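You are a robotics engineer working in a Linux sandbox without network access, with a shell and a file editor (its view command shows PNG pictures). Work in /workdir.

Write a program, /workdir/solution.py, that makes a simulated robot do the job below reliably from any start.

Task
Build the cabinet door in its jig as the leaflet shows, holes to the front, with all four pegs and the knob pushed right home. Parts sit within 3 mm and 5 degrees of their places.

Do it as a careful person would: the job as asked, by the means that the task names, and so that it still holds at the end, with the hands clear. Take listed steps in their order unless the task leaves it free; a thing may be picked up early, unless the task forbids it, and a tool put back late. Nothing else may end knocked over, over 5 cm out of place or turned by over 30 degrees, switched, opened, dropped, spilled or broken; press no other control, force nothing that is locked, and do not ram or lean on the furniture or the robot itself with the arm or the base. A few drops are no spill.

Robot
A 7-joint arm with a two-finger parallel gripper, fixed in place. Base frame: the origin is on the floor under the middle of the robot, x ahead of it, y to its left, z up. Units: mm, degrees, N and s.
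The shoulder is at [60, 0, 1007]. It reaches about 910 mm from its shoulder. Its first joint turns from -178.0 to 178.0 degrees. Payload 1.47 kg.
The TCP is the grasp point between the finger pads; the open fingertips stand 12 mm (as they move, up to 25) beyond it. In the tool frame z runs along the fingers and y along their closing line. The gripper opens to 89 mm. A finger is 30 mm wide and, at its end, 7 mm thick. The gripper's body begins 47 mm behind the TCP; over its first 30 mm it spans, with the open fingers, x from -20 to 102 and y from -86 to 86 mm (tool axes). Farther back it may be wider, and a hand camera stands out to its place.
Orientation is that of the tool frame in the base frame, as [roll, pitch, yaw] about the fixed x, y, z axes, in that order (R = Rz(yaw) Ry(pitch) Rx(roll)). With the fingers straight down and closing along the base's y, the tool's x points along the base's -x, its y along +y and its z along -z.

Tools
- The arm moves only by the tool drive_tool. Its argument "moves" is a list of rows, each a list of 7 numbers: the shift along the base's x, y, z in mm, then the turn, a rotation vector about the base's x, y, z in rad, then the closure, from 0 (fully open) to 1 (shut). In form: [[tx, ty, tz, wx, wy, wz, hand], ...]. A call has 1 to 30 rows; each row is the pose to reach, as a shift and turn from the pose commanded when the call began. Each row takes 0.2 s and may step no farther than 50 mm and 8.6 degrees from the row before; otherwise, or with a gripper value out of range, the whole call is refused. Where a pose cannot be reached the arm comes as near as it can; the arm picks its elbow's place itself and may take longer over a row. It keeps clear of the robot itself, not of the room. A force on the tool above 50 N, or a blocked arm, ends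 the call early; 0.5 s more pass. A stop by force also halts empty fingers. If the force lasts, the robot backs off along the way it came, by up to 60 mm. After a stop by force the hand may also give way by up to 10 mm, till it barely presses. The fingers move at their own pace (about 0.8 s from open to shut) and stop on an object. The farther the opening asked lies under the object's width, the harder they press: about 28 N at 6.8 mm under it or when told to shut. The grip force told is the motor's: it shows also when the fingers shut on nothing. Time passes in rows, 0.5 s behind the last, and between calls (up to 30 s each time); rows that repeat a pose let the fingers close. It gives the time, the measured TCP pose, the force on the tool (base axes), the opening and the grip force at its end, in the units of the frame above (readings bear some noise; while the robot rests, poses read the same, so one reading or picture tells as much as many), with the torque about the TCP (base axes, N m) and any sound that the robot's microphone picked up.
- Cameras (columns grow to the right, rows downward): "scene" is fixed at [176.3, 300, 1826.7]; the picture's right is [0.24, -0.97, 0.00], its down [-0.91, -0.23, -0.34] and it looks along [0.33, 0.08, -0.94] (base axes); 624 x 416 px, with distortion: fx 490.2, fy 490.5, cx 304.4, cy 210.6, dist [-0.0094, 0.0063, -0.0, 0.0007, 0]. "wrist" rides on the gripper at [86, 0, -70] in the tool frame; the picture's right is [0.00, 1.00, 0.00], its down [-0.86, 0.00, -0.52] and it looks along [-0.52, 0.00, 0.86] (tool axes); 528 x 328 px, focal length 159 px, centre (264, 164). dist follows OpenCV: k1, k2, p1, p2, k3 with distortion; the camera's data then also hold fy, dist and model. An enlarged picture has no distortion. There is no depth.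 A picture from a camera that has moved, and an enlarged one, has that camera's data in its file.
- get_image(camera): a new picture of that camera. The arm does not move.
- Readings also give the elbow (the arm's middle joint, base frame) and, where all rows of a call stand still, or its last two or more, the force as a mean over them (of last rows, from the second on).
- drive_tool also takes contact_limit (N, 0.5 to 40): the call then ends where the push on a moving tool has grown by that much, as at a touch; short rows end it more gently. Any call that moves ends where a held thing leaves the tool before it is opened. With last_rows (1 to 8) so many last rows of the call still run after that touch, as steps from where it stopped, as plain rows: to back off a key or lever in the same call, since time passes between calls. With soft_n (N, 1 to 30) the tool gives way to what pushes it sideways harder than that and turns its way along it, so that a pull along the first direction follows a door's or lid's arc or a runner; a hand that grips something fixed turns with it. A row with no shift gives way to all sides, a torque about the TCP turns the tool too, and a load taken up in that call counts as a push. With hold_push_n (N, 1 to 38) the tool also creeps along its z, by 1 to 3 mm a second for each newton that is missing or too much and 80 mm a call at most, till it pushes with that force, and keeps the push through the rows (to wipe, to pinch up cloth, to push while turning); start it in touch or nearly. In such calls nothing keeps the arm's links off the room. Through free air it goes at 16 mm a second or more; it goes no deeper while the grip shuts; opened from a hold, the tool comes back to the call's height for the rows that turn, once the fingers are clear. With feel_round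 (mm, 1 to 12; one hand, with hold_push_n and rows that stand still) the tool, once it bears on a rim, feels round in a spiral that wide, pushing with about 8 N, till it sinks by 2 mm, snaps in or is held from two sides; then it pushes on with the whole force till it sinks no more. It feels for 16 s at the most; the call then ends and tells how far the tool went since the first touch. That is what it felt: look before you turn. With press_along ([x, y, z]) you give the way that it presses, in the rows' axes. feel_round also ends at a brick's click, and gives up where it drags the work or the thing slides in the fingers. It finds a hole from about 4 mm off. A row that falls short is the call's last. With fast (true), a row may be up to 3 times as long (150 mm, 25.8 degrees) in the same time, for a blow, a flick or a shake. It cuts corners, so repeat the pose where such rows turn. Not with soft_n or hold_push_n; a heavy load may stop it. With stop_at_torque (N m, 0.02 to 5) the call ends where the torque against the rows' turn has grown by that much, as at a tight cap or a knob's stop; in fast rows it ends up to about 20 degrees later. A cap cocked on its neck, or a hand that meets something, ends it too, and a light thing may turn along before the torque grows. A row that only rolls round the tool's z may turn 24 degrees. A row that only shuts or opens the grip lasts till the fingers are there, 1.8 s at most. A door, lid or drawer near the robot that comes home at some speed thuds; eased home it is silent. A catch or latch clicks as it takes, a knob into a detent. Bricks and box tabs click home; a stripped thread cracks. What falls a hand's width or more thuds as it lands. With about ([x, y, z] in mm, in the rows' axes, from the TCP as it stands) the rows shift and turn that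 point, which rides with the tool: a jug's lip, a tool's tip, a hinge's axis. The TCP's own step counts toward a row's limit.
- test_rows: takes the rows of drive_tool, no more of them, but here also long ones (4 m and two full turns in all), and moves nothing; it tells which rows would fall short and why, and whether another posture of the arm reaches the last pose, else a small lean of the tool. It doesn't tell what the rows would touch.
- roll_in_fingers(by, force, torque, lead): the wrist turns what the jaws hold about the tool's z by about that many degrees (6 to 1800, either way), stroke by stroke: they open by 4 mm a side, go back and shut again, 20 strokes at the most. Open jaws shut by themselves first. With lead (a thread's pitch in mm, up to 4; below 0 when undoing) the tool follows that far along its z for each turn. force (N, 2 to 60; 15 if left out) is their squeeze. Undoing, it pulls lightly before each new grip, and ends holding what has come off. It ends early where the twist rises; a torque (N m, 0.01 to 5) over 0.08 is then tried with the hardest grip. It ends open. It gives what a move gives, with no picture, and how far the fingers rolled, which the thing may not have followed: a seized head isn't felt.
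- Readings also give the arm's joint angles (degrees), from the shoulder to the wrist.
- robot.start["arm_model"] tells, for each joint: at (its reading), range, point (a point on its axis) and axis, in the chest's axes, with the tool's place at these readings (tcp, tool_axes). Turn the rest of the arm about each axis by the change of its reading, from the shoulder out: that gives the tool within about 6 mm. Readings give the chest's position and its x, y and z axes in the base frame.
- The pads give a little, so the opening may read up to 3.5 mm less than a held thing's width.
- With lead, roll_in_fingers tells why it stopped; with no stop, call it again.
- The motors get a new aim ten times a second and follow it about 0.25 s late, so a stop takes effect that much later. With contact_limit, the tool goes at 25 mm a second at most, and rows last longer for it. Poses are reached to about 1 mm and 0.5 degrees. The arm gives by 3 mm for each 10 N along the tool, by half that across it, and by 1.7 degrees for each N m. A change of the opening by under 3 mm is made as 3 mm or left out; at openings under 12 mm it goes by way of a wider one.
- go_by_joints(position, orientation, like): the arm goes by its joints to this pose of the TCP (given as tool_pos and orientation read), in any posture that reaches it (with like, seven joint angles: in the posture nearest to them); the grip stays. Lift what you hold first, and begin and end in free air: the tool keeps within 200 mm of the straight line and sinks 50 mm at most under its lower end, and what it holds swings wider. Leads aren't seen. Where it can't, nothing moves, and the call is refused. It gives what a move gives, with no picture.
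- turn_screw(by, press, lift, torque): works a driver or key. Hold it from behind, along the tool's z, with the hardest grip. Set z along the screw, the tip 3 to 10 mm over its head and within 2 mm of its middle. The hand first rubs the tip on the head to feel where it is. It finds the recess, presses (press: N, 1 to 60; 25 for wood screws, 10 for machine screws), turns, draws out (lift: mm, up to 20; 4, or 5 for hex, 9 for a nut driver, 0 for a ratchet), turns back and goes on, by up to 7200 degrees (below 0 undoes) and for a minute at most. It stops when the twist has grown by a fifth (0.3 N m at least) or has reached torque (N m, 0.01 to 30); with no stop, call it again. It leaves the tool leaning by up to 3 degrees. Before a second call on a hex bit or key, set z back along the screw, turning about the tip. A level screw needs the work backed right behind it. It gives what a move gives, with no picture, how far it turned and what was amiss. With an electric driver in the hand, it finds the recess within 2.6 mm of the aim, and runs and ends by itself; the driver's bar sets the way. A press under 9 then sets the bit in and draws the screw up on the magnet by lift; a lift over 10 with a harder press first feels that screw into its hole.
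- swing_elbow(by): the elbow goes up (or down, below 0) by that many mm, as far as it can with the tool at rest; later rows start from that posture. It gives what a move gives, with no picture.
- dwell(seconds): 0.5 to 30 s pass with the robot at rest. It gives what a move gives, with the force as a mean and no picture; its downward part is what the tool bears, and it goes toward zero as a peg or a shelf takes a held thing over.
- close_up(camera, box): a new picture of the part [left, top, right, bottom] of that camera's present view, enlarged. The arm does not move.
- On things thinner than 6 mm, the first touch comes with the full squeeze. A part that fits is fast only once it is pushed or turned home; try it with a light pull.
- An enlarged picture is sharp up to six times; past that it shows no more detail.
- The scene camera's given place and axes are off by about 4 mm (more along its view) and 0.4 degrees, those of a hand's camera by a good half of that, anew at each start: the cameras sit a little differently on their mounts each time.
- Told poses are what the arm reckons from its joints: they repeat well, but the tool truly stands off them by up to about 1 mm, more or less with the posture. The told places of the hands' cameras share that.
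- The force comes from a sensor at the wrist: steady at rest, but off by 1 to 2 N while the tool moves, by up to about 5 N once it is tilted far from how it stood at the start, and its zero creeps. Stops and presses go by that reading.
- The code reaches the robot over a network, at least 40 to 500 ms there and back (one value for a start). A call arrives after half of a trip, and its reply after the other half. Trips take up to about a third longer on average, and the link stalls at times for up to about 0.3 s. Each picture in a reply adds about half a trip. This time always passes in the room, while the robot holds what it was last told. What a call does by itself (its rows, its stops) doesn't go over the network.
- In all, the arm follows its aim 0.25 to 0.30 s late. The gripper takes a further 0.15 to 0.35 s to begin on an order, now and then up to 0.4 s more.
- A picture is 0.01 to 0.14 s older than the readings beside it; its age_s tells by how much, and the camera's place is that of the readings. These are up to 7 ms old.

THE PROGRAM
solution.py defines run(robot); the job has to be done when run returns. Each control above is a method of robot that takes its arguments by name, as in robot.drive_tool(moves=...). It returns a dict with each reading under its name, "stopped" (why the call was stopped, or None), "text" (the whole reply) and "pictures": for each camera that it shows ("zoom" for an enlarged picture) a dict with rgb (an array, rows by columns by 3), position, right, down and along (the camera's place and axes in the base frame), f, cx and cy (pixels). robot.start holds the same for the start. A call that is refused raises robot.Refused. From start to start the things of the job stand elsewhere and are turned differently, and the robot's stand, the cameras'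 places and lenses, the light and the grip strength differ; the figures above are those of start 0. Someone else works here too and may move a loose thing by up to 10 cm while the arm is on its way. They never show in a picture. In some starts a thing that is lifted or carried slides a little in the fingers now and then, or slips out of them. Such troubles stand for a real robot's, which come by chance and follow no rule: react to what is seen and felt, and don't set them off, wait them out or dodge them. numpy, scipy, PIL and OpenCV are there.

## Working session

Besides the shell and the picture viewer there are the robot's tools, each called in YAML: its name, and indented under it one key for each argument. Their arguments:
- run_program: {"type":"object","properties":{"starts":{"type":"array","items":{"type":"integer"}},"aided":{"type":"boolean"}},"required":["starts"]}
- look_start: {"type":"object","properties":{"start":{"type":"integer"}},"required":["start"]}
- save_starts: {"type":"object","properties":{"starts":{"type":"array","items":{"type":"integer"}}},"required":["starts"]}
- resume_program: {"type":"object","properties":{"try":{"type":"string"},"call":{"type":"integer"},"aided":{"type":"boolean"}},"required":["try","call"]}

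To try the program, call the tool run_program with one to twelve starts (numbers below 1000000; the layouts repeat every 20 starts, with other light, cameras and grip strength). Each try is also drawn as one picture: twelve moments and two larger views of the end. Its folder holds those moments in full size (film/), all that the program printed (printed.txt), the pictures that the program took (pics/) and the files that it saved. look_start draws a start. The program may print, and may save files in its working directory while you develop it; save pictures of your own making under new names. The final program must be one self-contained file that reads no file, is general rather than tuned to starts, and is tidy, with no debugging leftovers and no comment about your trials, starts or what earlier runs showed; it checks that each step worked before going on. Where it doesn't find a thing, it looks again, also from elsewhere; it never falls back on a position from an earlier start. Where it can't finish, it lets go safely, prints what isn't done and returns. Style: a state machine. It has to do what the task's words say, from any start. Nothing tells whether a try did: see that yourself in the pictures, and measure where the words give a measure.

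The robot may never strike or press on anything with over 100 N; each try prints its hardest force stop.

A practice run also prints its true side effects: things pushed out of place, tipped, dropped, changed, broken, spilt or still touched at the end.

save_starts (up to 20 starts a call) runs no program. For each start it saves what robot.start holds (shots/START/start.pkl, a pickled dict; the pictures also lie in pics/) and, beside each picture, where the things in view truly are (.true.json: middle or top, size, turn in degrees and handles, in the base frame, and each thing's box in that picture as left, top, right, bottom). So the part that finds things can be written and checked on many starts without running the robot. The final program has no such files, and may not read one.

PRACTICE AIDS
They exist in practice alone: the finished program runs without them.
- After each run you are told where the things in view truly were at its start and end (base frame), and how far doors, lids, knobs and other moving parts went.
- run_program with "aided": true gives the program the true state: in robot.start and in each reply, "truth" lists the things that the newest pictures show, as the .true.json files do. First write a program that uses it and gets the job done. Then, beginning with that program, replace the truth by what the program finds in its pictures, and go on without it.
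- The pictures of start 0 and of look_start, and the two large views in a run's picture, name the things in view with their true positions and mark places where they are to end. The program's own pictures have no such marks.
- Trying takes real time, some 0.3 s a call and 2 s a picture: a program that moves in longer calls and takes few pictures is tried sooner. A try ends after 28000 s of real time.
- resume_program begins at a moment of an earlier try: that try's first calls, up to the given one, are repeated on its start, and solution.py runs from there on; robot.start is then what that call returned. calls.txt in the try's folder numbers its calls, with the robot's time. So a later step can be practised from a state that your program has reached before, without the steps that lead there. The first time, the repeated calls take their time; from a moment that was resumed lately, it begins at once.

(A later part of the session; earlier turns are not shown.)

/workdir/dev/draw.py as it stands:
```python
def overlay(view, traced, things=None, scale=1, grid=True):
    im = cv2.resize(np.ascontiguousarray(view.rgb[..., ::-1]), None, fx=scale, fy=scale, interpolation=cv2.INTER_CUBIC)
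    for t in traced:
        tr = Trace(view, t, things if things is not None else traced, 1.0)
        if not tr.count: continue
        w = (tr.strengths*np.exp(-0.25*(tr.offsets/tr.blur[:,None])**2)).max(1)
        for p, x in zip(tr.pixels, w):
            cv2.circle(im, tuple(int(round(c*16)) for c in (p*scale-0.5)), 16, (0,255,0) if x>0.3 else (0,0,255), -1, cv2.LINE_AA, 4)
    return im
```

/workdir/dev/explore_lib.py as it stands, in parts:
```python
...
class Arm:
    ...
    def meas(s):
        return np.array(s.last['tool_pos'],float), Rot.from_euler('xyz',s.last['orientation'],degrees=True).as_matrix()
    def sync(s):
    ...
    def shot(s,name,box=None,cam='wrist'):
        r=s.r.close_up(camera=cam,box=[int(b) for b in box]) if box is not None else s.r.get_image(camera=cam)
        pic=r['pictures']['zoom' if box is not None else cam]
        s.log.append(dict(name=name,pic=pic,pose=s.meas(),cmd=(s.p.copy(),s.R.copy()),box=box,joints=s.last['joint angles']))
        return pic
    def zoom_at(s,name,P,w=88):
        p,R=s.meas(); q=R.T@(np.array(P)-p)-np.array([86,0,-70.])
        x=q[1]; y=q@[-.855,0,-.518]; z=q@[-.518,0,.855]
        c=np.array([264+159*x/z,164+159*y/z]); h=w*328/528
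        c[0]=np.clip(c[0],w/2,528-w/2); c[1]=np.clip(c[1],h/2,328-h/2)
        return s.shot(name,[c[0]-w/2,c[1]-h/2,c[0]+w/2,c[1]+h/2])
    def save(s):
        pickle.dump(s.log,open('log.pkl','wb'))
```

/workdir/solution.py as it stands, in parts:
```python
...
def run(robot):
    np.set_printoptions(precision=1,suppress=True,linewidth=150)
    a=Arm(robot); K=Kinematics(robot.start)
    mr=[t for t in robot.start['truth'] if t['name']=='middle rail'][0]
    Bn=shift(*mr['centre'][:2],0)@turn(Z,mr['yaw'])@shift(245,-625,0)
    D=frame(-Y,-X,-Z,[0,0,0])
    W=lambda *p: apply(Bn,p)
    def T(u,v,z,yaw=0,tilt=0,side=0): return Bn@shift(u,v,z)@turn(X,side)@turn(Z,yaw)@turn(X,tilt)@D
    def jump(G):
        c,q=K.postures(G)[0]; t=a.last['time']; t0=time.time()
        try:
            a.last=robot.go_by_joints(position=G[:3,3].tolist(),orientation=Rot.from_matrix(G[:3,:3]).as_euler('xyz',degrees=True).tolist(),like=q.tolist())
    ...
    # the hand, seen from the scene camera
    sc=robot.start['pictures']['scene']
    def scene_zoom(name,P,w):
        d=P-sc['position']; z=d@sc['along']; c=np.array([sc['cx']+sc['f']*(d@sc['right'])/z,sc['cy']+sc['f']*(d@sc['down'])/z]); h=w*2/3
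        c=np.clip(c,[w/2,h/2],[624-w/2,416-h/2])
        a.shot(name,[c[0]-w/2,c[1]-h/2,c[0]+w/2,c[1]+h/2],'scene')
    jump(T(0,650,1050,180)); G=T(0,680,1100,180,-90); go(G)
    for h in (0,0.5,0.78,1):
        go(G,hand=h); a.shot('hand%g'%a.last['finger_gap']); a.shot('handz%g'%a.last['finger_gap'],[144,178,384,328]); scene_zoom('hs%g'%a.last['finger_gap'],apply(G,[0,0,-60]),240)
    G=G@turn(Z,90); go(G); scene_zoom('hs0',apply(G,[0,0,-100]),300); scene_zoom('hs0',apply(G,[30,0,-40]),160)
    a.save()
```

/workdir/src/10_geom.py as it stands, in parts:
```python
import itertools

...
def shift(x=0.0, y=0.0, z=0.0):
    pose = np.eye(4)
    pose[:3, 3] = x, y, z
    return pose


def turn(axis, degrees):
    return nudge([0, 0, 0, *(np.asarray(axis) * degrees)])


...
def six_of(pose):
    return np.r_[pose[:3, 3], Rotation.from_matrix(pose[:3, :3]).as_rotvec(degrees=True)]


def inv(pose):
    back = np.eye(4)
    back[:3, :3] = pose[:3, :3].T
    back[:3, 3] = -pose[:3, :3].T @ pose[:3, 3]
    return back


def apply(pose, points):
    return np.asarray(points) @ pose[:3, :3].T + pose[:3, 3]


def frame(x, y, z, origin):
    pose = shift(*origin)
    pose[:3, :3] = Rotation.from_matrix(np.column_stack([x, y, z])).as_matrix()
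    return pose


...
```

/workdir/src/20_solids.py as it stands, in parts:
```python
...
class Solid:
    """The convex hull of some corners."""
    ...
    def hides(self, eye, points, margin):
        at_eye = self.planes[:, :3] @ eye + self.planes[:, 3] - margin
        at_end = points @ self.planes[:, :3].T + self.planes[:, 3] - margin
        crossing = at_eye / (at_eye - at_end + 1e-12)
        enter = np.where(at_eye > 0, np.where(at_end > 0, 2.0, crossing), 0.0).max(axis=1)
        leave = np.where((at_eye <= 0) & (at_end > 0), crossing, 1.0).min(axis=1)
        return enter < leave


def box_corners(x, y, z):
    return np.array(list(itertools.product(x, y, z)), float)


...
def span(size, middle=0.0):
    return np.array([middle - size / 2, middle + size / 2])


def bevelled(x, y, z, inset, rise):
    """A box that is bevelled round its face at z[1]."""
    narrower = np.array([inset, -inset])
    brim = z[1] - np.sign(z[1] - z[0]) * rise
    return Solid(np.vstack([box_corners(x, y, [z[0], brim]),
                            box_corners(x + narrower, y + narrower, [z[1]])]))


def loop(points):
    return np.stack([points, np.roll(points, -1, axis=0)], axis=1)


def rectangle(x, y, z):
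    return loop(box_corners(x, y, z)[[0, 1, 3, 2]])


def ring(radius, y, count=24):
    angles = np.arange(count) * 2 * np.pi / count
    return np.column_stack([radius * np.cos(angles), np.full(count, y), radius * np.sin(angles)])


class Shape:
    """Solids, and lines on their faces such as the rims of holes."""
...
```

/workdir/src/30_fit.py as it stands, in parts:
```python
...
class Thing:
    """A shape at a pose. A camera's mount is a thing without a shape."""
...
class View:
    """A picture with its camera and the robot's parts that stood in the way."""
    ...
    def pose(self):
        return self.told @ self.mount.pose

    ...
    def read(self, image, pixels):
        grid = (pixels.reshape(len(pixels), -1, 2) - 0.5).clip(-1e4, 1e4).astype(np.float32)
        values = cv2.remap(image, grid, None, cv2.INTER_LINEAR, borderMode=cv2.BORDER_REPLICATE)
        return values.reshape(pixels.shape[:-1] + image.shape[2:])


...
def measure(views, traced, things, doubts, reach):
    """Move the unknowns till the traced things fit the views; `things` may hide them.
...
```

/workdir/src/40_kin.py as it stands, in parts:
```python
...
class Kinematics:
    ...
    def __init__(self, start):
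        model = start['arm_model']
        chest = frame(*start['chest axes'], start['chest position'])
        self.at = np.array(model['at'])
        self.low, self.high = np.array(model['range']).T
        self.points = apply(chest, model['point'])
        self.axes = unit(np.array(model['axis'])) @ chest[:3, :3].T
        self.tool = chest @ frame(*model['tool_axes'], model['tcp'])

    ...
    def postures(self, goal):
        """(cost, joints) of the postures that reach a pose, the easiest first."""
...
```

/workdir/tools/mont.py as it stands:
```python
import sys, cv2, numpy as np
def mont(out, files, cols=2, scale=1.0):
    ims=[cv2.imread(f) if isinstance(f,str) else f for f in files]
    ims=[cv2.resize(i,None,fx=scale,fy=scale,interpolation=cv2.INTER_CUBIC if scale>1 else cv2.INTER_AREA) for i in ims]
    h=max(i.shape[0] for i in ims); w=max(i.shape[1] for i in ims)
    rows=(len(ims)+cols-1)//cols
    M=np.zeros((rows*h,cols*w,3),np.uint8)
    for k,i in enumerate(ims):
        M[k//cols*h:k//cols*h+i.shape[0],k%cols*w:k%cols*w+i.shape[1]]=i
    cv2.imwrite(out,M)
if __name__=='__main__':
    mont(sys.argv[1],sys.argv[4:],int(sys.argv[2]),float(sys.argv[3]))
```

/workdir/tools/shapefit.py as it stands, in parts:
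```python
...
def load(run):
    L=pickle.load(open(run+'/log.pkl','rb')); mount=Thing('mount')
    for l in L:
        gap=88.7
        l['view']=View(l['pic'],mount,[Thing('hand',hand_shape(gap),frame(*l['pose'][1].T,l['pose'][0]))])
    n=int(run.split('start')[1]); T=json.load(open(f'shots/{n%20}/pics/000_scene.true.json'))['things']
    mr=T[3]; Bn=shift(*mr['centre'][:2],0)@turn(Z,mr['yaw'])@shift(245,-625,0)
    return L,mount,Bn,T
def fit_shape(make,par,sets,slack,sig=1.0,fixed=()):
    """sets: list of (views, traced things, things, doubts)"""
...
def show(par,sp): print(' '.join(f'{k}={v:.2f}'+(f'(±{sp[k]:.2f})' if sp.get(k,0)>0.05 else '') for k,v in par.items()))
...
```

View /workdir/v/a.png

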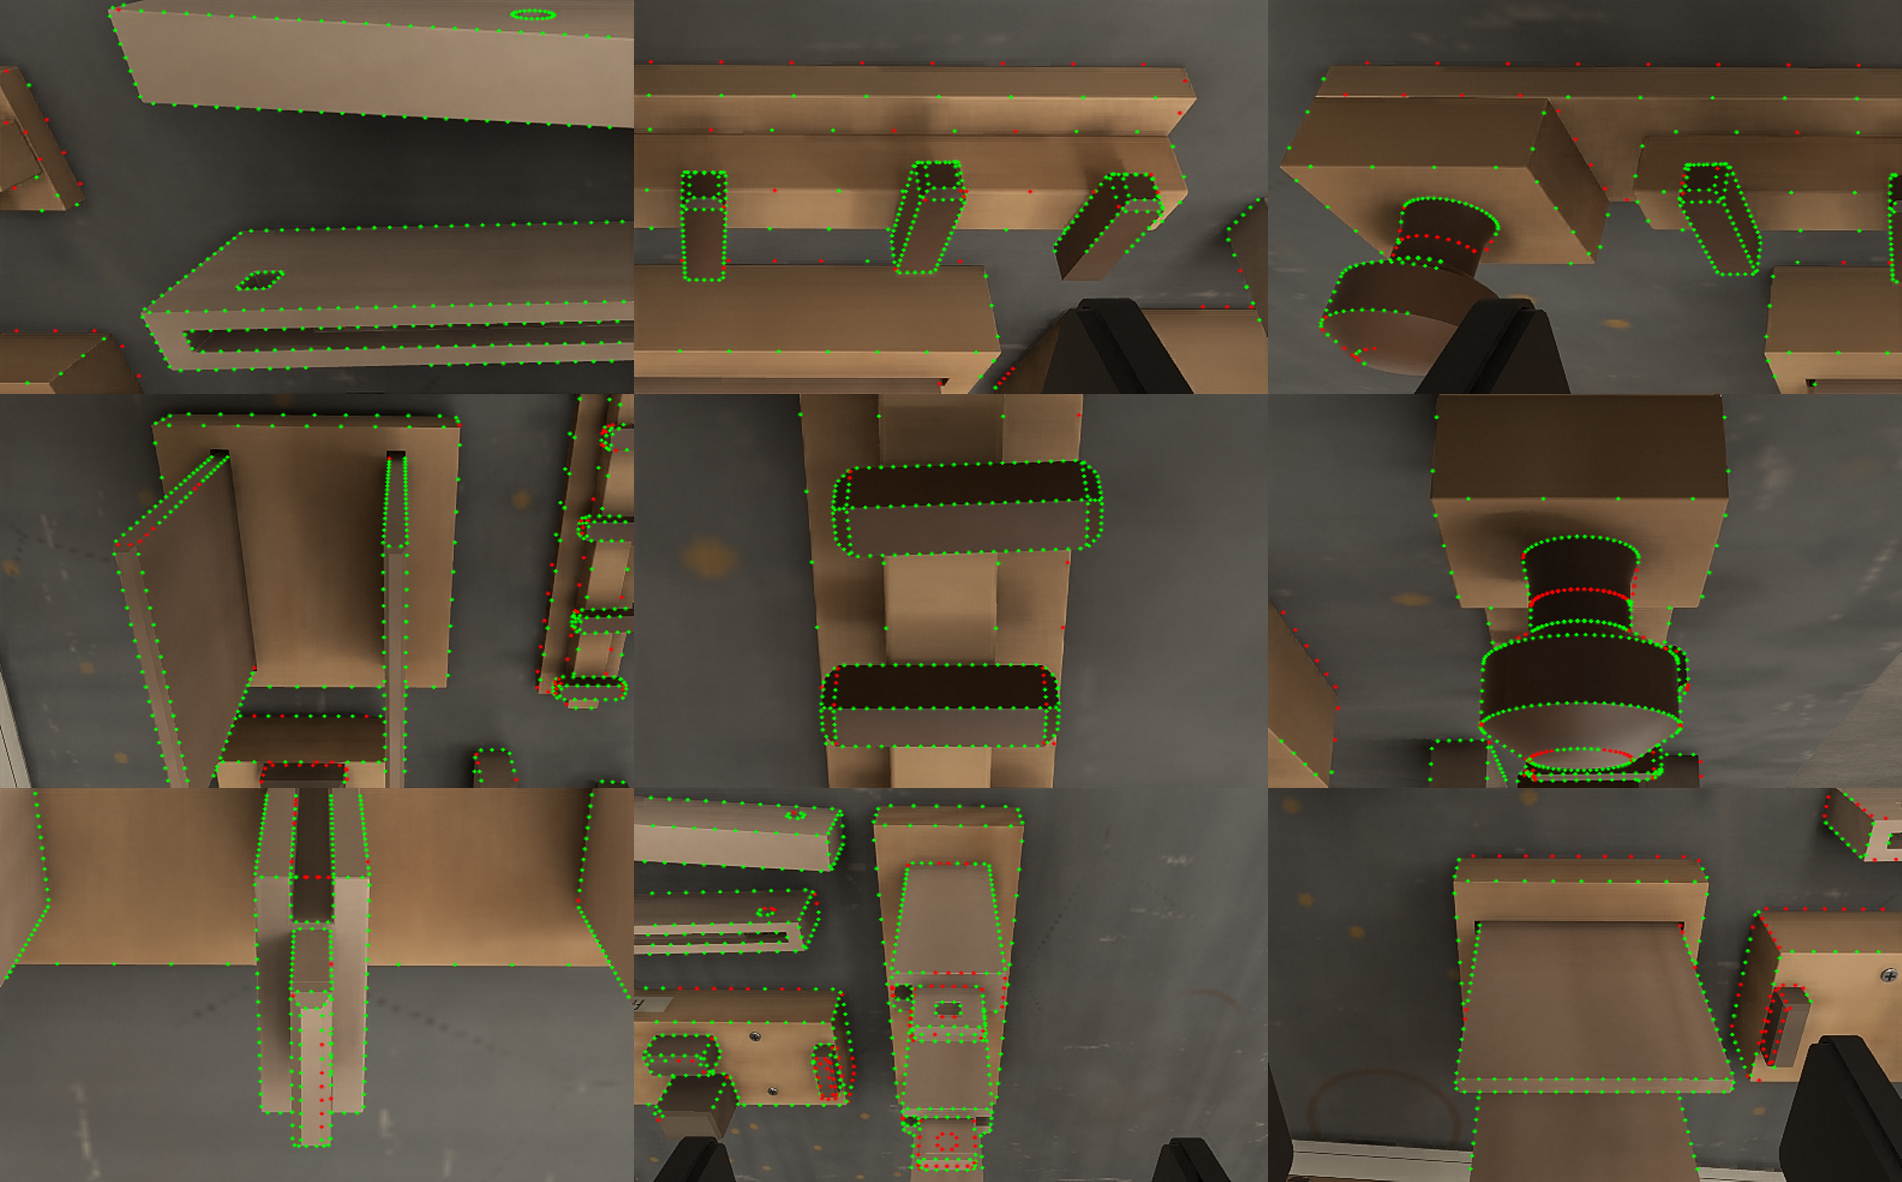

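```bash
cd /workdir
cat > dev/e3.py <<'EOF'
def run(robot):
    np.set_printoptions(precision=1,suppress=True,linewidth=150)
    out=open('log.txt','w')
    def P(*a): print(*a,file=out,flush=True)
    a=Arm(robot); K=Kinematics(robot.start)
    mr=[t for t in robot.start['truth'] if t['name']=='middle rail'][0]
    Bn=shift(*mr['centre'][:2],0)@turn(Z,mr['yaw'])@shift(245,-625,0)
    D=frame(-Y,-X,-Z,[0,0,0]); Rb=Bn[:3,:3]
    W=lambda *p: apply(Bn,p)
    def T(u,v,z,yaw=0,tilt=0,side=0): return Bn@shift(u,v,z)@turn(X,side)@turn(Z,yaw)@turn(X,tilt)@D
    known={'time','tool_pos','orientation','ft_force','moment','finger_gap','gripper_force','joint angles','elbow','chest position','chest axes',"joints allow a turn about the tool's z of"}
    def rep(n):
        r=a.last; P(n,r['time'],apply(inv(Bn),r['tool_pos']),r['orientation'],'F',np.array(r['ft_force'])@Rb,r['finger_gap'],r['gripper_force'],repr(r['stopped']),[l for l in r['text'].split('\n') if l.split(':')[0] not in known],[k for k in r if k not in known and k not in('stopped','text','truth','pictures')])
    def jump(G):
        c,q=K.postures(G)[0]
        a.last=robot.go_by_joints(position=G[:3,3].tolist(),orientation=Rot.from_matrix(G[:3,:3]).as_euler('xyz',degrees=True).tolist(),like=q.tolist()); rep('jump')
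    def by(d,n=1,hold=0,hand=1,**k):
        d=Rb@np.array(d,float); rows=[[*(d*i/n).tolist(),0,0,0,hand] for i in range(1,n+1)]; rows+=rows[-1:]*hold
        t=time.time(); a.last=robot.drive_tool(moves=rows,**k); rep(f'by {d@Rb} {n} {k} rt{time.time()-t:.1f}')
    jump(T(0,685,900,-90)); by([0,0,0]); by([0,0,0],3)
    for d in ([.2,0,0],[.2,0,0],[.2,0,0],[-.3,0,0],[-.3,0,0],[0,.3,0],[0,.3,0],[0,-.3,0],[0,-.3,0],[0,1,0],[0,-1,0],[0,0,.3],[0,0,-.3]): by(d)
    for i in range(5): by([0,0,-10],2)
    for i in range(3): by([0,0,-10],5,contact_limit=5)
    by([0,0,-25],25,contact_limit=4); by([0,0,0],3); by([0,0,-2]); by([0,0,-2]); by([0,0,-2]); by([0,0,20],2)
    by([0,0,-25],5,contact_limit=10); by([0,0,0],3); by([0,0,10],2)
    by([0,0,-25],12,contact_limit=30); by([0,0,0],3); by([0,0,15],2)
    by([0,0,0],12,hold_push_n=20); by([0,0,0],3); by([0,0,15],2)
    by([0,0,100],4,hand=0)
    for h in (.3,.5,.7,.75,.8,.83,.86,.9,.93): by([0,0,0],hand=h)
    by([0,0,0],hand=0)
    kn=np.array(robot.start['truth'][-1]['centre']); u,v,_=apply(inv(Bn),kn)
    jump(T(u,v,960,90)); jump(T(u-30,v,830,90)); a.shot('knob'); a.zoom_at('knob',kn)
    jump(T(u,v-20,830,180)); a.shot('knob'); a.zoom_at('knob',kn)
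    jump(T(u,v,820,0,15)); a.shot('knob'); a.zoom_at('knob',kn)
    a.save()
EOF
cat src/10_geom.py src/40_kin.py dev/explore_lib.py dev/e3.py > solution.py
```

```text
(no output)
```

run_program:
  starts: [5]
  aided: true

```text
start 5: the program ran to its end; ended at 90 s after 60 calls; force stops 0; side effects: none; picture: runs/005_start5/film.png
truly, at the start (base frame, mm): hinge stile middle [355.0, 280.0, 762.0], turned -51.0 degrees; knob stile middle [304.0, 226.0, 762.0], turned -44.0 degrees; end rail middle [141.0, 417.0, 829.0], turned -45.0 degrees; middle rail middle [198.0, 474.0, 829.0], turned -45.0 degrees; end rail middle [254.0, 530.0, 829.0], turned 135.0 degrees; door panel middle [566.0, 127.0, 808.0], turned -45.0 degrees; door panel middle [615.0, 177.0, 808.0], turned -45.0 degrees; square peg middle [456.0, 103.0, 766.0], turned -45.0 degrees; square peg middle [489.0, 69.0, 766.0], turned -47.0 degrees; square peg middle [510.0, 46.0, 766.0], turned -46.0 degrees; square peg middle [549.0, 14.0, 766.0], turned -43.0 degrees; wooden knob middle [612.0, -81.0, 751.0], turned 140.0 degrees
truly, at the end (base frame, mm): hinge stile middle [355.0, 280.0, 762.0], turned -51.0 degrees; knob stile middle [304.0, 226.0, 762.0], turned -44.0 degrees; end rail middle [141.0, 417.0, 829.0], turned -45.0 degrees; middle rail middle [198.0, 474.0, 829.0], turned -45.0 degrees; end rail middle [254.0, 530.0, 829.0], turned 135.0 degrees; door panel middle [566.0, 127.0, 808.0], turned -45.0 degrees; door panel middle [615.0, 177.0, 808.0], turned -45.0 degrees; square peg middle [456.0, 103.0, 766.0], turned -45.0 degrees; square peg middle [489.0, 69.0, 766.0], turned -47.0 degrees; square peg middle [510.0, 46.0, 766.0],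 turned -46.0 degrees; square peg middle [549.0, 14.0, 766.0], turned -43.0 degrees; wooden knob middle [612.0, -81.0, 751.0], turned 140.0 degrees; leaflet middle [889.0, 205.0, 873.0], turned -46.0 degrees
```

```bash
cd /workdir; d=$(ls -d runs/* | tail -1); cat $d/log.txt | sed 's/None \[\] \[\]//; s/  */ /g'; python3 tools/mont.py v/a.png 3 1 $d/pics/*zoom.png
```

```text
jump 1.6 [ 0.1 685. 899.6] [-179.8, -0.1, 134.9] F [ 0.1 0.4 -0.2] 88.8 0.0 
by [0. 0. 0.] 1 {} rt1.1 3.6 [ -0.2 684.8 900.6] [180.0, 0.0, 135.0] F [ 0. 0.3 -0.1] 0.0 22.2 None ['mean force: [0.21, 0.17, -0.14]'] ['mean force']
by [0. 0. 0.] 3 {} rt0.8 5.0 [ -0.2 684.8 900.6] [180.0, 0.0, 135.0] F [ 0.1 0.2 -0.2] 0.0 22.9 None ['mean force: [0.21, 0.11, -0.16]'] ['mean force']
by [ 0.2 -0. 0. ] 1 {} rt0.8 6.1 [ -0.2 684.8 900.6] [180.0, 0.0, 135.0] F [ 0.1 0.3 -0.1] 0.0 22.4 
by [ 0.2 -0. 0. ] 1 {} rt0.6 7.1 [ -0.2 684.8 900.6] [180.0, 0.0, 135.0] F [ 0.1 0.2 -0.2] 0.0 22.5 
by [ 0.2 -0. 0. ] 1 {} rt0.7 8.2 [ -0.2 684.8 900.6] [180.0, 0.0, 135.0] F [-0.1 0.2 -0.2] 0.0 22.4 
by [-0.3 -0. 0. ] 1 {} rt0.6 9.3 [ -0.2 684.8 900.6] [180.0, 0.0, 135.0] F [ 0.1 0.2 -0.1] 0.0 23.1 
by [-0.3 -0. 0. ] 1 {} rt0.6 10.3 [ -0.2 684.8 900.6] [180.0, 0.0, 135.0] F [ 0. 0.3 -0.1] 0.0 22.2 
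by [0. 0.3 0. ] 1 {} rt0.9 11.3 [ -0.2 684.8 900.6] [180.0, 0.0, 135.0] F [ 0.1 0.2 -0.1] 0.0 22.6 
by [0. 0.3 0. ] 1 {} rt0.6 12.4 [ -0.2 684.8 900.6] [180.0, 0.0, 135.0] F [ 0.1 0.4 -0.1] 0.0 23.0 
by [-0. -0.3 0. ] 1 {} rt0.6 13.5 [ -0.2 684.8 900.6] [180.0, 0.0, 135.0] F [0.1 0.2 0. ] 0.0 22.5 
by [-0. -0.3 0. ] 1 {} rt0.6 14.6 [ -0.2 684.8 900.6] [180.0, 0.0, 135.0] F [-0.1 0.2 -0.1] 0.0 22.3 
by [0. 1. 0.] 1 {} rt0.6 15.6 [ -0.3 686.2 900.3] [180.0, 0.0, 135.0] F [0.1 0.4 0. ] 0.0 22.7 
by [-0. -1. 0.] 1 {} rt1.1 16.6 [ 0.2 684.9 900.4] [180.0, 0.0, 135.0] F [0.1 0.6 0.2] 0.0 22.6 
by [0. 0. 0.3] 1 {} rt0.6 17.6 [ 0.2 685. 900.3] [180.0, 0.0, 135.0] F [0.1 0.5 0.2] 0.0 22.2 
by [ 0. 0. -0.3] 1 {} rt0.6 18.7 [ 0.2 685. 900.3] [180.0, 0.0, 135.0] F [0.2 0.5 0.2] 0.0 22.8 
by [ 0. 0. -10.] 2 {} rt0.8 19.9 [ 0.2 684.9 890.2] [180.0, 0.0, 135.0] F [-0.3 0.1 0.3] 0.0 22.9 
by [ 0. 0. -10.] 2 {} rt0.7 21.2 [ 0.2 685. 879.3] [-179.9, 0.0, 135.0] F [0.1 0.3 0. ] 0.0 22.6 
by [ 0. 0. -10.] 2 {} rt1.0 22.4 [ 0.1 685.2 869.4] [180.0, 0.0, 135.0] F [0.1 0.4 0.3] 0.0 22.3 
by [ 0. 0. -10.] 2 {} rt0.7 23.7 [ -0.1 685.2 860. ] [180.0, 0.0, 135.0] F [-0.4 0.4 0.4] 0.0 22.7 
by [ 0. 0. -10.] 2 {} rt0.7 24.9 [ -0.1 685. 850. ] [180.0, 0.0, 135.0] F [-0.2 0.1 0.4] 0.0 22.7 
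by [ 0. 0. -10.] 5 {'contact_limit': 5} rt1.0 26.7 [ 0.2 684.8 840. ] [180.0, 0.0, 135.0] F [-0.1 0.1 0.4] 0.0 22.3 
by [ 0. 0. -10.] 5 {'contact_limit': 5} rt1.2 28.6 [ 0.4 685.2 829.8] [180.0, 0.0, 135.0] F [-0.1 0.4 0.5] 0.0 23.1 
by [ 0. 0. -10.] 5 {'contact_limit': 5} rt1.0 30.4 [ 0.3 685.2 819.7] [180.0, 0.0, 135.0] F [0. 0.1 0.3] 0.0 22.8 
by [ 0. 0. -25.] 25 {'contact_limit': 4} rt2.7 35.1 [ 0.3 685.2 804.2] [180.0, 0.0, 135.0] F [-0.2 0.4 0.7] 0.0 22.7 "stopped in row 19: the force on the tool changed by as much as was asked; the commanded pose now lies on the row's line, as far along as the tool got" ["stopped in row 19: the force on the tool changed by as much as was asked; the commanded pose now lies on the row's line, as far along as the tool got"] ['stopped in row 19']
by [0. 0. 0.] 3 {} rt1.1 36.5 [ 0.3 685.2 804.2] [180.0, 0.0, 135.0] F [-0.2 0.4 0.1] 0.0 23.0 None ['mean force: [0.22, 0.38, 0.2]'] ['mean force']
by [ 0. 0. -2.] 1 {} rt0.7 37.6 [ 0.2 685.2 804.2] [180.0, 0.0, 135.0] F [-0.2 -1.5 4. ] 0.0 22.7 
by [ 0. 0. -2.] 1 {} rt0.6 38.6 [ 0.2 685.2 804.2] [180.0, 0.0, 135.0] F [-0.2 -3.6 8.2] 0.0 22.7 
by [ 0. 0. -2.] 1 {} rt0.6 39.6 [ 0.2 685.2 804.2] [180.0, 0.0, 135.0] F [-0.3 -5.8 12. ] 0.0 22.8 
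by [ 0. 0. 20.] 2 {} rt0.8 40.9 [ 0.3 684.8 818. ] [180.0, 0.0, 135.0] F [0.1 0.1 0.3] 0.0 22.8 
by [ 0. 0. -25.] 5 {'contact_limit': 10} rt1.3 42.8 [ -0.1 685.5 804.4] [180.0, 0.0, 135.0] F [-0.1 -0.6 1.6] 0.0 22.9 "stopped in row 5: the force on the tool changed by as much as was asked; the commanded pose now lies on the row's line, as far along as the tool got" ["stopped in row 5: the force on the tool changed by as much as was asked; the commanded pose now lies on the row's line, as far along as the tool got"] ['stopped in row 5']
by [0. 0. 0.] 3 {} rt0.9 44.2 [ -0.1 685.5 804.4] [180.0, 0.0, 135.0] F [0. 0.1 0.4] 0.0 22.9 None ['mean force: [0.06, 0.05, 0.46]'] ['mean force']
by [ 0. 0. 10.] 2 {} rt0.9 45.6 [ -0.1 685.1 814.1] [180.0, 0.0, 135.0] F [-0.1 0. 0.3] 0.0 22.2 
by [ 0. 0. -25.] 12 {'contact_limit': 30} rt2.0 49.0 [ -0.1 685.7 804.4] [-179.9, 0.0, 135.0] F [-0.1 -0.6 1.8] 0.0 22.6 "stopped in row 12: the force on the tool changed by as much as was asked; the commanded pose now lies on the row's line, as far along as the tool got" ["stopped in row 12: the force on the tool changed by as much as was asked; the commanded pose now lies on the row's line, as far along as the tool got"] ['stopped in row 12']
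by [0. 0. 0.] 3 {} rt1.1 50.4 [ -0.1 685.5 804.4] [180.0, 0.0, 135.0] F [0. 0.1 0.6] 0.0 22.8 None ['mean force: [0.25, 0.19, 0.63]'] ['mean force']
by [ 0. 0. 15.] 2 {} rt0.8 51.7 [ -0.1 685.3 818.7] [180.0, 0.0, 135.0] F [ 0.1 -0.1 0.3] 0.0 22.9 
by [0. 0. 0.] 12 {'hold_push_n': 20} rt2.2 55.0 [ -0.1 685.5 804.2] [180.0, 0.0, 135.0] F [ -0.1 -10.4 21.2] 0.0 22.6 None ['mean force: [-5.22, -5.19, 15.48]'] ['mean force']
by [0. 0. 0.] 3 {} rt1.1 56.4 [ -0.1 685.5 804.2] [180.0, 0.0, 135.0] F [ -0.1 -10.3 21.2] 0.0 23.2 None ['mean force: [-7.41, -7.25, 21.14]'] ['mean force']
by [ 0. 0. 15.] 2 {} rt0.8 57.7 [ 0.2 684.7 809.6] [180.0, 0.0, 135.0] F [0.1 0.4 0.1] 0.0 22.3 
by [ 0. 0. 100.] 4 {} rt0.9 59.3 [ -0.3 684.1 909.5] [179.8, 0.0, 135.0] F [0.1 0.1 0.3] 88.5 0.0 
by [0. 0. 0.] 1 {} rt0.7 60.7 [ -0.3 684.5 909.7] [179.8, 0.0, 135.0] F [0.1 0.2 0.1] 62.4 0.0 None ['mean force: [0.23, 0.12, 0.12]'] ['mean force']
by [0. 0. 0.] 1 {} rt0.9 62.1 [ -0.3 684.5 909.7] [179.8, 0.0, 135.0] F [0.1 0.2 0.1] 44.5 0.0 None ['mean force: [0.22, 0.1, 0.13]'] ['mean force']
by [0. 0. 0.] 1 {} rt0.8 63.8 [ -0.3 684.5 909.7] [179.8, 0.0, 135.0] F [-0.1 0.1 0.2] 26.3 0.1 None ['mean force: [0.2, 0.09, 0.13]'] ['mean force']
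by [0. 0. 0.] 1 {} rt0.7 65.2 [ -0.3 684.5 909.7] [179.8, 0.0, 135.0] F [0. 0.1 0. ] 22.4 0.1 None ['mean force: [0.2, 0.09, 0.12]'] ['mean force']
by [0. 0. 0.] 1 {} rt0.7 66.7 [ -0.3 684.5 909.7] [179.8, 0.0, 135.0] F [0.1 0.2 0.1] 17.6 0.0 None ['mean force: [0.19, 0.09, 0.12]'] ['mean force']
by [0. 0. 0.] 1 {} rt1.0 68.3 [ -0.3 684.5 909.7] [179.8, 0.0, 135.0] F [0.1 0.1 0. ] 14.3 0.1 None ['mean force: [0.21, 0.12, 0.12]'] ['mean force']
by [0. 0. 0.] 1 {} rt0.7 69.9 [ -0.3 684.5 909.7] [179.8, 0.0, 135.0] F [0.1 0.3 0.2] 11.5 0.0 None ['mean force: [0.2, 0.12, 0.15]'] ['mean force']
by [0. 0. 0.] 1 {} rt1.0 72.0 [ -0.3 684.5 909.7] [179.8, 0.0, 135.0] F [0. 0.3 0.2] 9.2 0.2 None ['mean force: [0.21, 0.13, 0.15]'] ['mean force']
by [0. 0. 0.] 1 {} rt1.0 73.6 [ -0.3 684.5 909.7] [179.8, 0.0, 135.0] F [0.1 0.3 0.2] 5.6 0.0 None ['mean force: [0.23, 0.13, 0.17]'] ['mean force']
by [0. 0. 0.] 1 {} rt0.9 75.8 [ -0.3 684.5 909.7] [179.8, 0.0, 135.0] F [0.1 0.1 0.2] 88.8 0.0 None ['mean force: [0.25, 0.11, 0.18]'] ['mean force']
jump 79.5 [440.3 525.2 960. ] [-179.8, 0.2, -45.2] F [-0.1 0.1 0.3] 88.8 0.0 
jump 80.9 [409.9 525.4 829.5] [-180.0, 0.2, -45.0] F [0.1 0.4 0.4] 88.8 0.0 
jump 84.6 [439.8 505.4 830.2] [-180.0, 0.1, 45.2] F [-0.1 -0.1 0.7] 88.8 0.2 
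jump 89.6 [439.9 525.4 819.8] [-179.9, 14.9, -134.9] F [0.1 0.4 0.3] 88.8 0.0 
```

View /workdir/v/a.png

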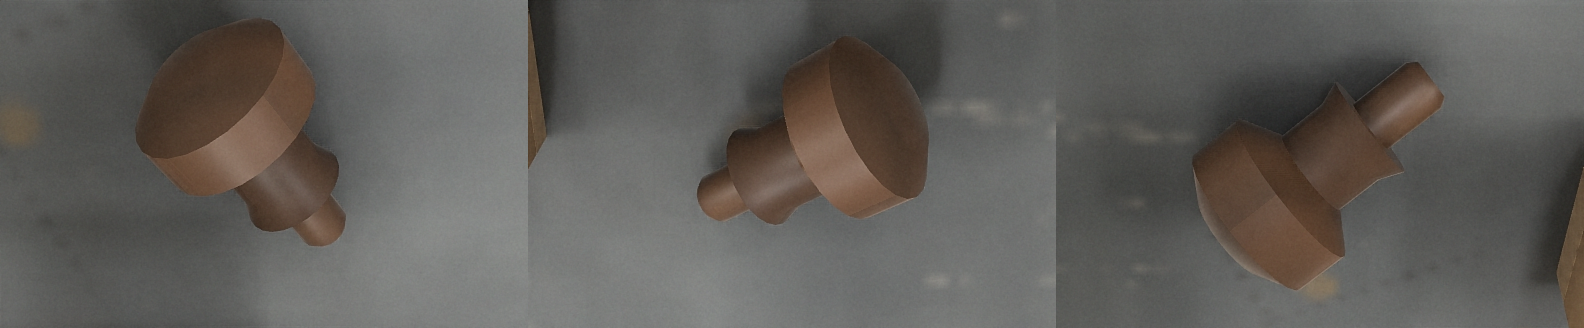

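```bash
cd /workdir
cat > src/25_kit.py <<'EOF'
# ---------------------------------------------------------------------------
# The kit. Each part has the axes of the finished door: x to the right,
# y from the front to the back, z up. Fixtures have their origin on the bench.
# ---------------------------------------------------------------------------

BENCH_TOP = 740.0
RAIL_X = 127.5          # end rails and peg holes, from the middle of a stile
PANEL_X = RAIL_X / 2
HOLE_Z = 7.5            # peg holes, from the middle of a stile toward its groove
KNOB_HOLE = np.array([70.0, 0.0, 4.5])
FACE = -9.5             # the door's front
SIDES = (-1, 1)


def jig_shape():
    solids = [box(span(330), [-40, 45], [0, 40])]
    for side in SIDES:
        solids += [bevelled(span(40, 60 * side), span(18, -19), [40, 64], 2, 3),
                   bevelled(span(40, 60 * side), span(30, 25), [40, 80], 2, 3),
                   bevelled(span(14, 158 * side), span(40), [40, 56], 2, 3)]
    return Shape(solids)


def stile_shape(groove_side, more_lines=()):
    holes = [rectangle(span(8.7, RAIL_X * side), [FACE], span(8.7, HOLE_Z * groove_side)) for side in SIDES]
    groove = rectangle(span(283), span(7), [22.5 * groove_side])
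    return Shape([box(span(300), span(19), span(45))], [groove, *holes, *more_lines])


def rail_shape(groove_sides, holed):
    tenons = [bevelled(span(27), span(6), [55 * end, 83 * end], 1.5, 3) for end in SIDES]
    lines = []
    for side in groove_sides:
        lines.append(rectangle([22.5 * side], span(7), span(110))[::2])
        lines += [rectangle([22.5 * side, 14.5 * side], span(7), [55 * end])[1:] for end in SIDES]
    if holed:
        lines += [rectangle(span(9.3), [3 * side], span(9.3, 70 * end)) for side in SIDES for end in SIDES]
    return Shape([box(span(45), span(19), span(110)), *tenons], lines)


def turned(*profile):
    return Solid(np.vstack([ring(radius, y) for radius, y in profile]))


JIG = jig_shape()
RAIL_RACK = Shape([box(span(80), span(220), [0, 34])])
PANEL_RACK = Shape([box(span(120), span(120), [0, 26])])
TRAY = Shape([box(span(210), span(40), [0, 8]), box([-105, 45], span(16), [8, 22]),
              box([60, 105], span(40), [8, 24])])
HINGE_STILE = stile_shape(1)
KNOB_STILE = stile_shape(-1, [loop(ring(4.6, FACE, 12) + KNOB_HOLE)])
END_RAIL = rail_shape([1], holed=True)
MIDDLE_RAIL = rail_shape(SIDES, holed=False)
PANEL = Shape([box(span(96.4), span(6), span(125))])
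PEG = Shape([Solid(np.vstack([box_corners(span(8), span(30), span(8)),
                              box_corners(span(5.3), span(34), span(5.3))]))])
KNOB = Shape([turned((7, -20.5), (14, -16.4), (14, -7.4), (7.2, -3.4)), turned((7.2, -3.4), (7.2, 4.5)),
              turned((7.2, 4.5), (9, 8.5)), turned((4, 8.5), (4, 19), (2.8, 20.5))])


EOF
cat > src/35_hand.py <<'EOF'
# ---------------------------------------------------------------------------
# The hand, in tool axes
# ---------------------------------------------------------------------------

FULL_GAP = 88.8
CAMERA_PLACE = np.array([86.0, 0.0, -70.0])


def fingertip(gap):
    """How far the fingertips stand beyond the TCP: they swing on 55 mm links."""
    return np.sqrt(55 ** 2 - (gap / 2 - 8.9) ** 2) - 30.04


@functools.lru_cache(maxsize=None)
def hand_shape(gap):
    tip, pad = fingertip(gap), gap / 2
    solids = [Solid(np.vstack([box_corners(span(40), span(104), [-47]),
                               box_corners(span(74), span(104), [-125])])),
              Solid(np.vstack([ring(44, z, 8)[:, [0, 2, 1]] for z in (-125, -300)])),
              Solid(np.vstack([box_corners([70, 104], span(28), [-62, -98]),
                               box_corners([36], span(12), [-125])]))]
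    for side in SIDES:
        solids += [box(span(31), [side * pad, side * (pad + 7)], [tip - 46, tip]),
                   box(span(18), [side * (pad + 7), side * (pad + 13)], [tip - 46, tip - 8]),
                   Solid(np.vstack([box_corners(span(30), [side * (pad + 4), side * (pad + 18)], [tip - 40]),
                                    box_corners(span(30), [side * 14, side * (0.6 * pad + 58)], [-62, -95])]))]
    return Shape(solids)


EOF
sed -i 's/^import itertools/import functools\nimport itertools/' src/10_geom.py
cat > /tmp/t.py <<'EOF'
exec(open('tools/shapefit.py').read())
hs0=hand_shape
for f in ['25_kit','35_hand']: exec(open(f'src/{f}.py').read())
ims=[];sets=[]
def fingers(tz=12.,fx=-15.,oy=51.):
    g=44.4
    return Shape([box([0,1],[0,1],[-200,-199])],[np.array([[[-10,s*g,tz],[10,s*g,tz]],[[fx,s*g,6],[fx,s*g,-20]],[[15,s*oy,6],[15,s*oy,-20]]]) for s in SIDES])
for run in '034':
    L,mount,Bn,T=load('runs/004_start'+run)
    V=[l['view'] for l in L if l['name']=='jig']
    J=Thing('jig',JIG,Bn@shift(0,685,740))
    f=measure(V[::3],[J],[J],{J:[2,2,1,.01,.01,1],mount:[3]*3+[.3]*3},7)
    f=measure(V,[J],[J],{J:[1,1,1,.01,.01,.5],mount:[2]*3+[.2]*3},2); print(f.support,six_of(mount.pose),six_of(inv(Bn)@J.pose))
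    print('nominal',np.mean([six_of(inv(frame(*l['pose'][1].T,l['pose'][0]))@l['view'].told) for l in L[:50]],0))
    l=L[53]; v=View(l['pic'],mount); F=Thing('f',fingers(),frame(*l['pose'][1].T,l['pose'][0]))
    sets.append(([v],[F],[F],{mount:[.3]*3+[.01]*3}))
    if run=='0':
        sm=Thing('sm'); SV={i:View(L[i]['pic'],sm) for i in (54,60,65)}
        fx=[J,Thing('',PANEL_RACK,Bn@shift(260,675,740)),Thing('',RAIL_RACK,Bn@shift(-245,625,740))]
        f=measure(list(SV.values()),fx,fx,{sm:[3,3,5,.4,.4,.4]},20); print('scene',f.support,six_of(sm.pose))
        for i,g in ((54,89),(60,19),(65,0)):
            ims.append(overlay(SV[i],[Thing('h',hand_shape(g),frame(*L[i]['pose'][1].T,L[i]['pose'][0]))]+fx))
        for i,g in ((52,89),(59,19)):
            ims.append(overlay(View(L[i]['pic'],mount),[Thing('h',hand_shape(g),frame(*L[i]['pose'][1].T,L[i]['pose'][0]))]))
par=dict(tz=12.,fx=-15.,oy=51.)
for slack in (1,.7,.5,.3,.2,.1,.05): s,sp=fit_shape(fingers,par,[x[:3]+({},) for x in sets],max(slack,.4))
print(s); show(par,sp)
for v,F,_,d in sets:
    m=list(d)[0]; a=six_of(m.pose); F[0].shape=fingers(**par); f=measure(v,F,F,{m:[1]*3+[.01]*3},2); print(f.support,six_of(m.pose)-a,f.spread)
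ims.append(overlay(v[0],F))
L,mount,Bn,T=load('runs/005_start5'); V=[l['view'] for l in L if l['box']]
for l in L[::2]:
    F=Thing('f',fingers(**par),frame(*l['pose'][1].T,l['pose'][0])); f=measure([View(l['pic'],mount)],[F],[F],{mount:[3]*3+[.01]*3},6); print(f.support,six_of(mount.pose))
K=Thing('k',KNOB,shift(*T[-1]['centre'])@turn(Z,175-90)@turn(X,-17.6))
f=measure(V,[K],[K],{K:[1,1,1,3,.01,5],mount:[.3]*3+[.3]*3},4); print(f.support,K.pose)
def knob(t=7,y4=-16.4,y3=-7.4,R=14,n=7.2,n1=7.2,y2=-3.4,y1=4.5,c=9,y0=8.5,s=4,ys=19,e=2.8,ye=20.5):
    return Shape([turned((t,-20.5),(R,y4),(R,y3),(n,y2)),turned((n,y2),(n1,y1)),turned((n1,y1),(c,y0)),turned((s,y0),(s,ys),(e,ye))])
import inspect
par={k:float(v.default) for k,v in inspect.signature(knob).parameters.items()}
for slack in (.5,.3,.2,.1,.05): s,sp=fit_shape(knob,par,[(V,[K],[K],{K:[.3,.3,.3,1,.01,1],mount:[.2]*3+[.1]*3})],slack,sig=.3,fixed=['ye'])
print(s,K.pose[2]); show(par,sp)
ims+=[overlay(v,[K]) for v in V]
mont('v/a.png',ims,3,1)
EOF
python3 /tmp/t.py
```

```text
0.0 [0. 0. 0. 0. 0. 0.] [ -0. 685. 740.   0.   0.   0.]
nominal [ 85.58   0.7  -70.2  -24.34 -24.43  87.61]
scene 0.4187865055244293 [ 1.83 -3.25  0.71 -0.06 -0.25  0.01]
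0.0 [0. 0. 0. 0. 0. 0.] [ -0. 685. 740.   0.   0.   0.]
nominal [ 85.74   0.45 -69.95 -24.42 -24.42  87.63]
0.0 [0. 0. 0. 0. 0. 0.] [  0. 685. 740.   0.   0.   0.]
nominal [ 85.69   0.55 -69.78 -24.39 -24.42  87.52]
0.3575673211639444
tz=7.11(±0.25) fx=-11.96(±0.30) oy=48.81(±0.14)
0.9874674601090745 [ 0.61 -0.42  0.06  0.    0.   -0.  ] [0.06 0.13 0.16 0.01 0.01 0.01]
0.9552673888336982 [-0.07 -0.23  0.14  0.   -0.   -0.  ] [0.06 0.14 0.17 0.01 0.01 0.01]
0.3980110784482775 [ 0.03  1.99  0.26 -0.   -0.   -0.  ] [0.11 0.19 0.29 0.01 0.01 0.01]
0.9237276389570448 [-1.95  1.37 -3.03 -0.   -0.    0.  ]
0.9638257587522544 [-1.6   1.31 -3.46 -0.    0.    0.  ]
0.9055615884243895 [-1.65  1.91 -3.44 -0.    0.    0.  ]
0.0 [[  0.09  -0.95  -0.3  612.  ]
 [  1.     0.08   0.03 -81.  ]
 [  0.    -0.3    0.95 751.  ]
 [  0.     0.     0.     1.  ]]Traceback (most recent call last):
  File "/tmp/t.py", line 40, in <module>
    for slack in (.5,.3,.2,.1,.05): s,sp=fit_shape(knob,par,[(V,[K],[K],{K:[.3,.3,.3,1,.01,1],mount:[.2]*3+[.1]*3})],slack,sig=.3,fixed=['ye'])
                                         ~~~~~~~~~^^^^^^^^^^^^^^^^^^^^^^^^^^^^^^^^^^^^^^^^^^^^^^^^^^^^^^^^^^^^^^^^^^^^^^^^^^^^^^^^^^^^^^^^^^^^^
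  File "<string>", line 43, in fit_shape
ValueError: not enough values to unpack (expected 5, got 0)
```

View /workdir/v/a.png

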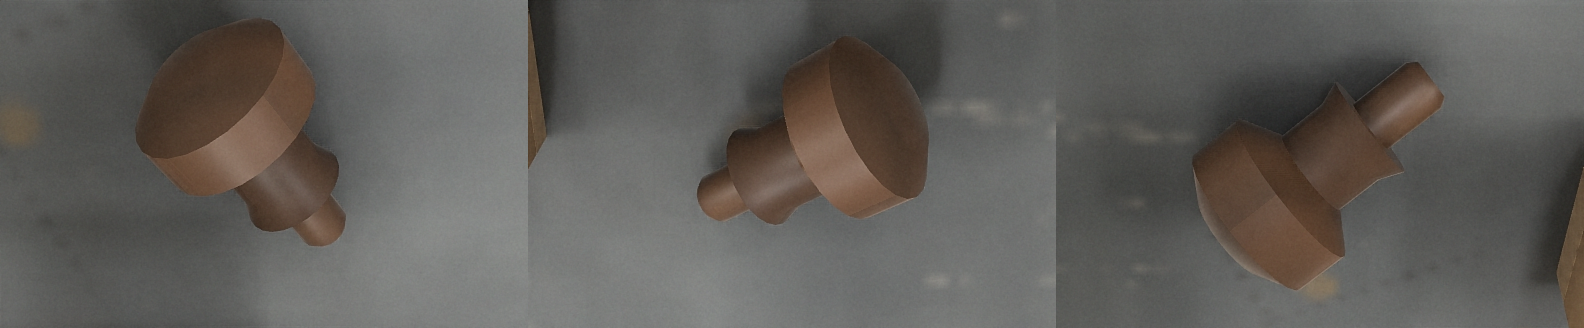

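```bash
cd /workdir; sed -i 's/        return enter < leave/        return (enter > 0) \& (enter < leave)/' src/20_solids.py; python3 /tmp/t.py
```

```text
0.7089405775895652 [ 0.08 -0.06  3.48  0.04  0.38 -0.1 ] [ -0.   685.29 740.95   0.02  -0.01  -0.17]
nominal [ 85.58   0.7  -70.2  -24.34 -24.43  87.61]
scene 0.4052450249217526 [ 2.34 -4.14  0.3  -0.09 -0.28  0.16]
0.6907821258899907 [ 0.2  -0.17  4.62  0.06 -0.   -0.06] [ -0.03 684.55 739.3    0.    -0.01  -0.04]
nominal [ 85.74   0.45 -69.95 -24.42 -24.42  87.63]
0.6231656267690313 [ 2.44  1.97 -2.31  0.09  0.04  0.07] [  1.33 685.9  741.38   0.02  -0.01  -0.02]
nominal [ 85.69   0.55 -69.78 -24.39 -24.42  87.52]
0.49596923729983083
tz=9.79(±0.24) fx=-13.91(±0.23) oy=52.64(±0.13)
0.779579273990371 [-0.35 -0.1  -0.2   0.   -0.   -0.  ] [0.07 0.15 0.17 0.01 0.01 0.01]
0.760885678250837 [-0.36  0.33 -1.17 -0.   -0.   -0.  ] [0.07 0.15 0.17 0.01 0.01 0.01]
0.7438856569502664 [-0.05 -0.06  0.5   0.   -0.   -0.  ] [0.07 0.16 0.19 0.01 0.01 0.01]
0.7106702048528877 [-1.88  1.39 -0.15 -0.   -0.    0.  ]
0.8597808881290708 [-1.55  1.31 -0.35  0.    0.    0.  ]
0.8693727111021773 [-1.61  2.05 -0.24  0.    0.    0.  ]
0.5403503248935013 [[  0.17  -0.94  -0.29 611.91]
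 [  0.98   0.18   0.02 -81.24]
 [  0.03  -0.28   0.96 750.87]
 [  0.     0.     0.     1.  ]]
0.681559368941621 [  0.03  -0.29   0.96 750.61]
t=8.29(±0.08) y4=-16.53(±0.06) y3=-7.46(±0.05) R=13.93 n=7.26(±0.07) n1=7.36 y2=-3.55(±0.05) y1=4.46(±0.08) c=8.92 y0=8.53(±0.06) s=4.24 ys=19.53(±0.09) e=3.22(±0.13) ye=20.50
```

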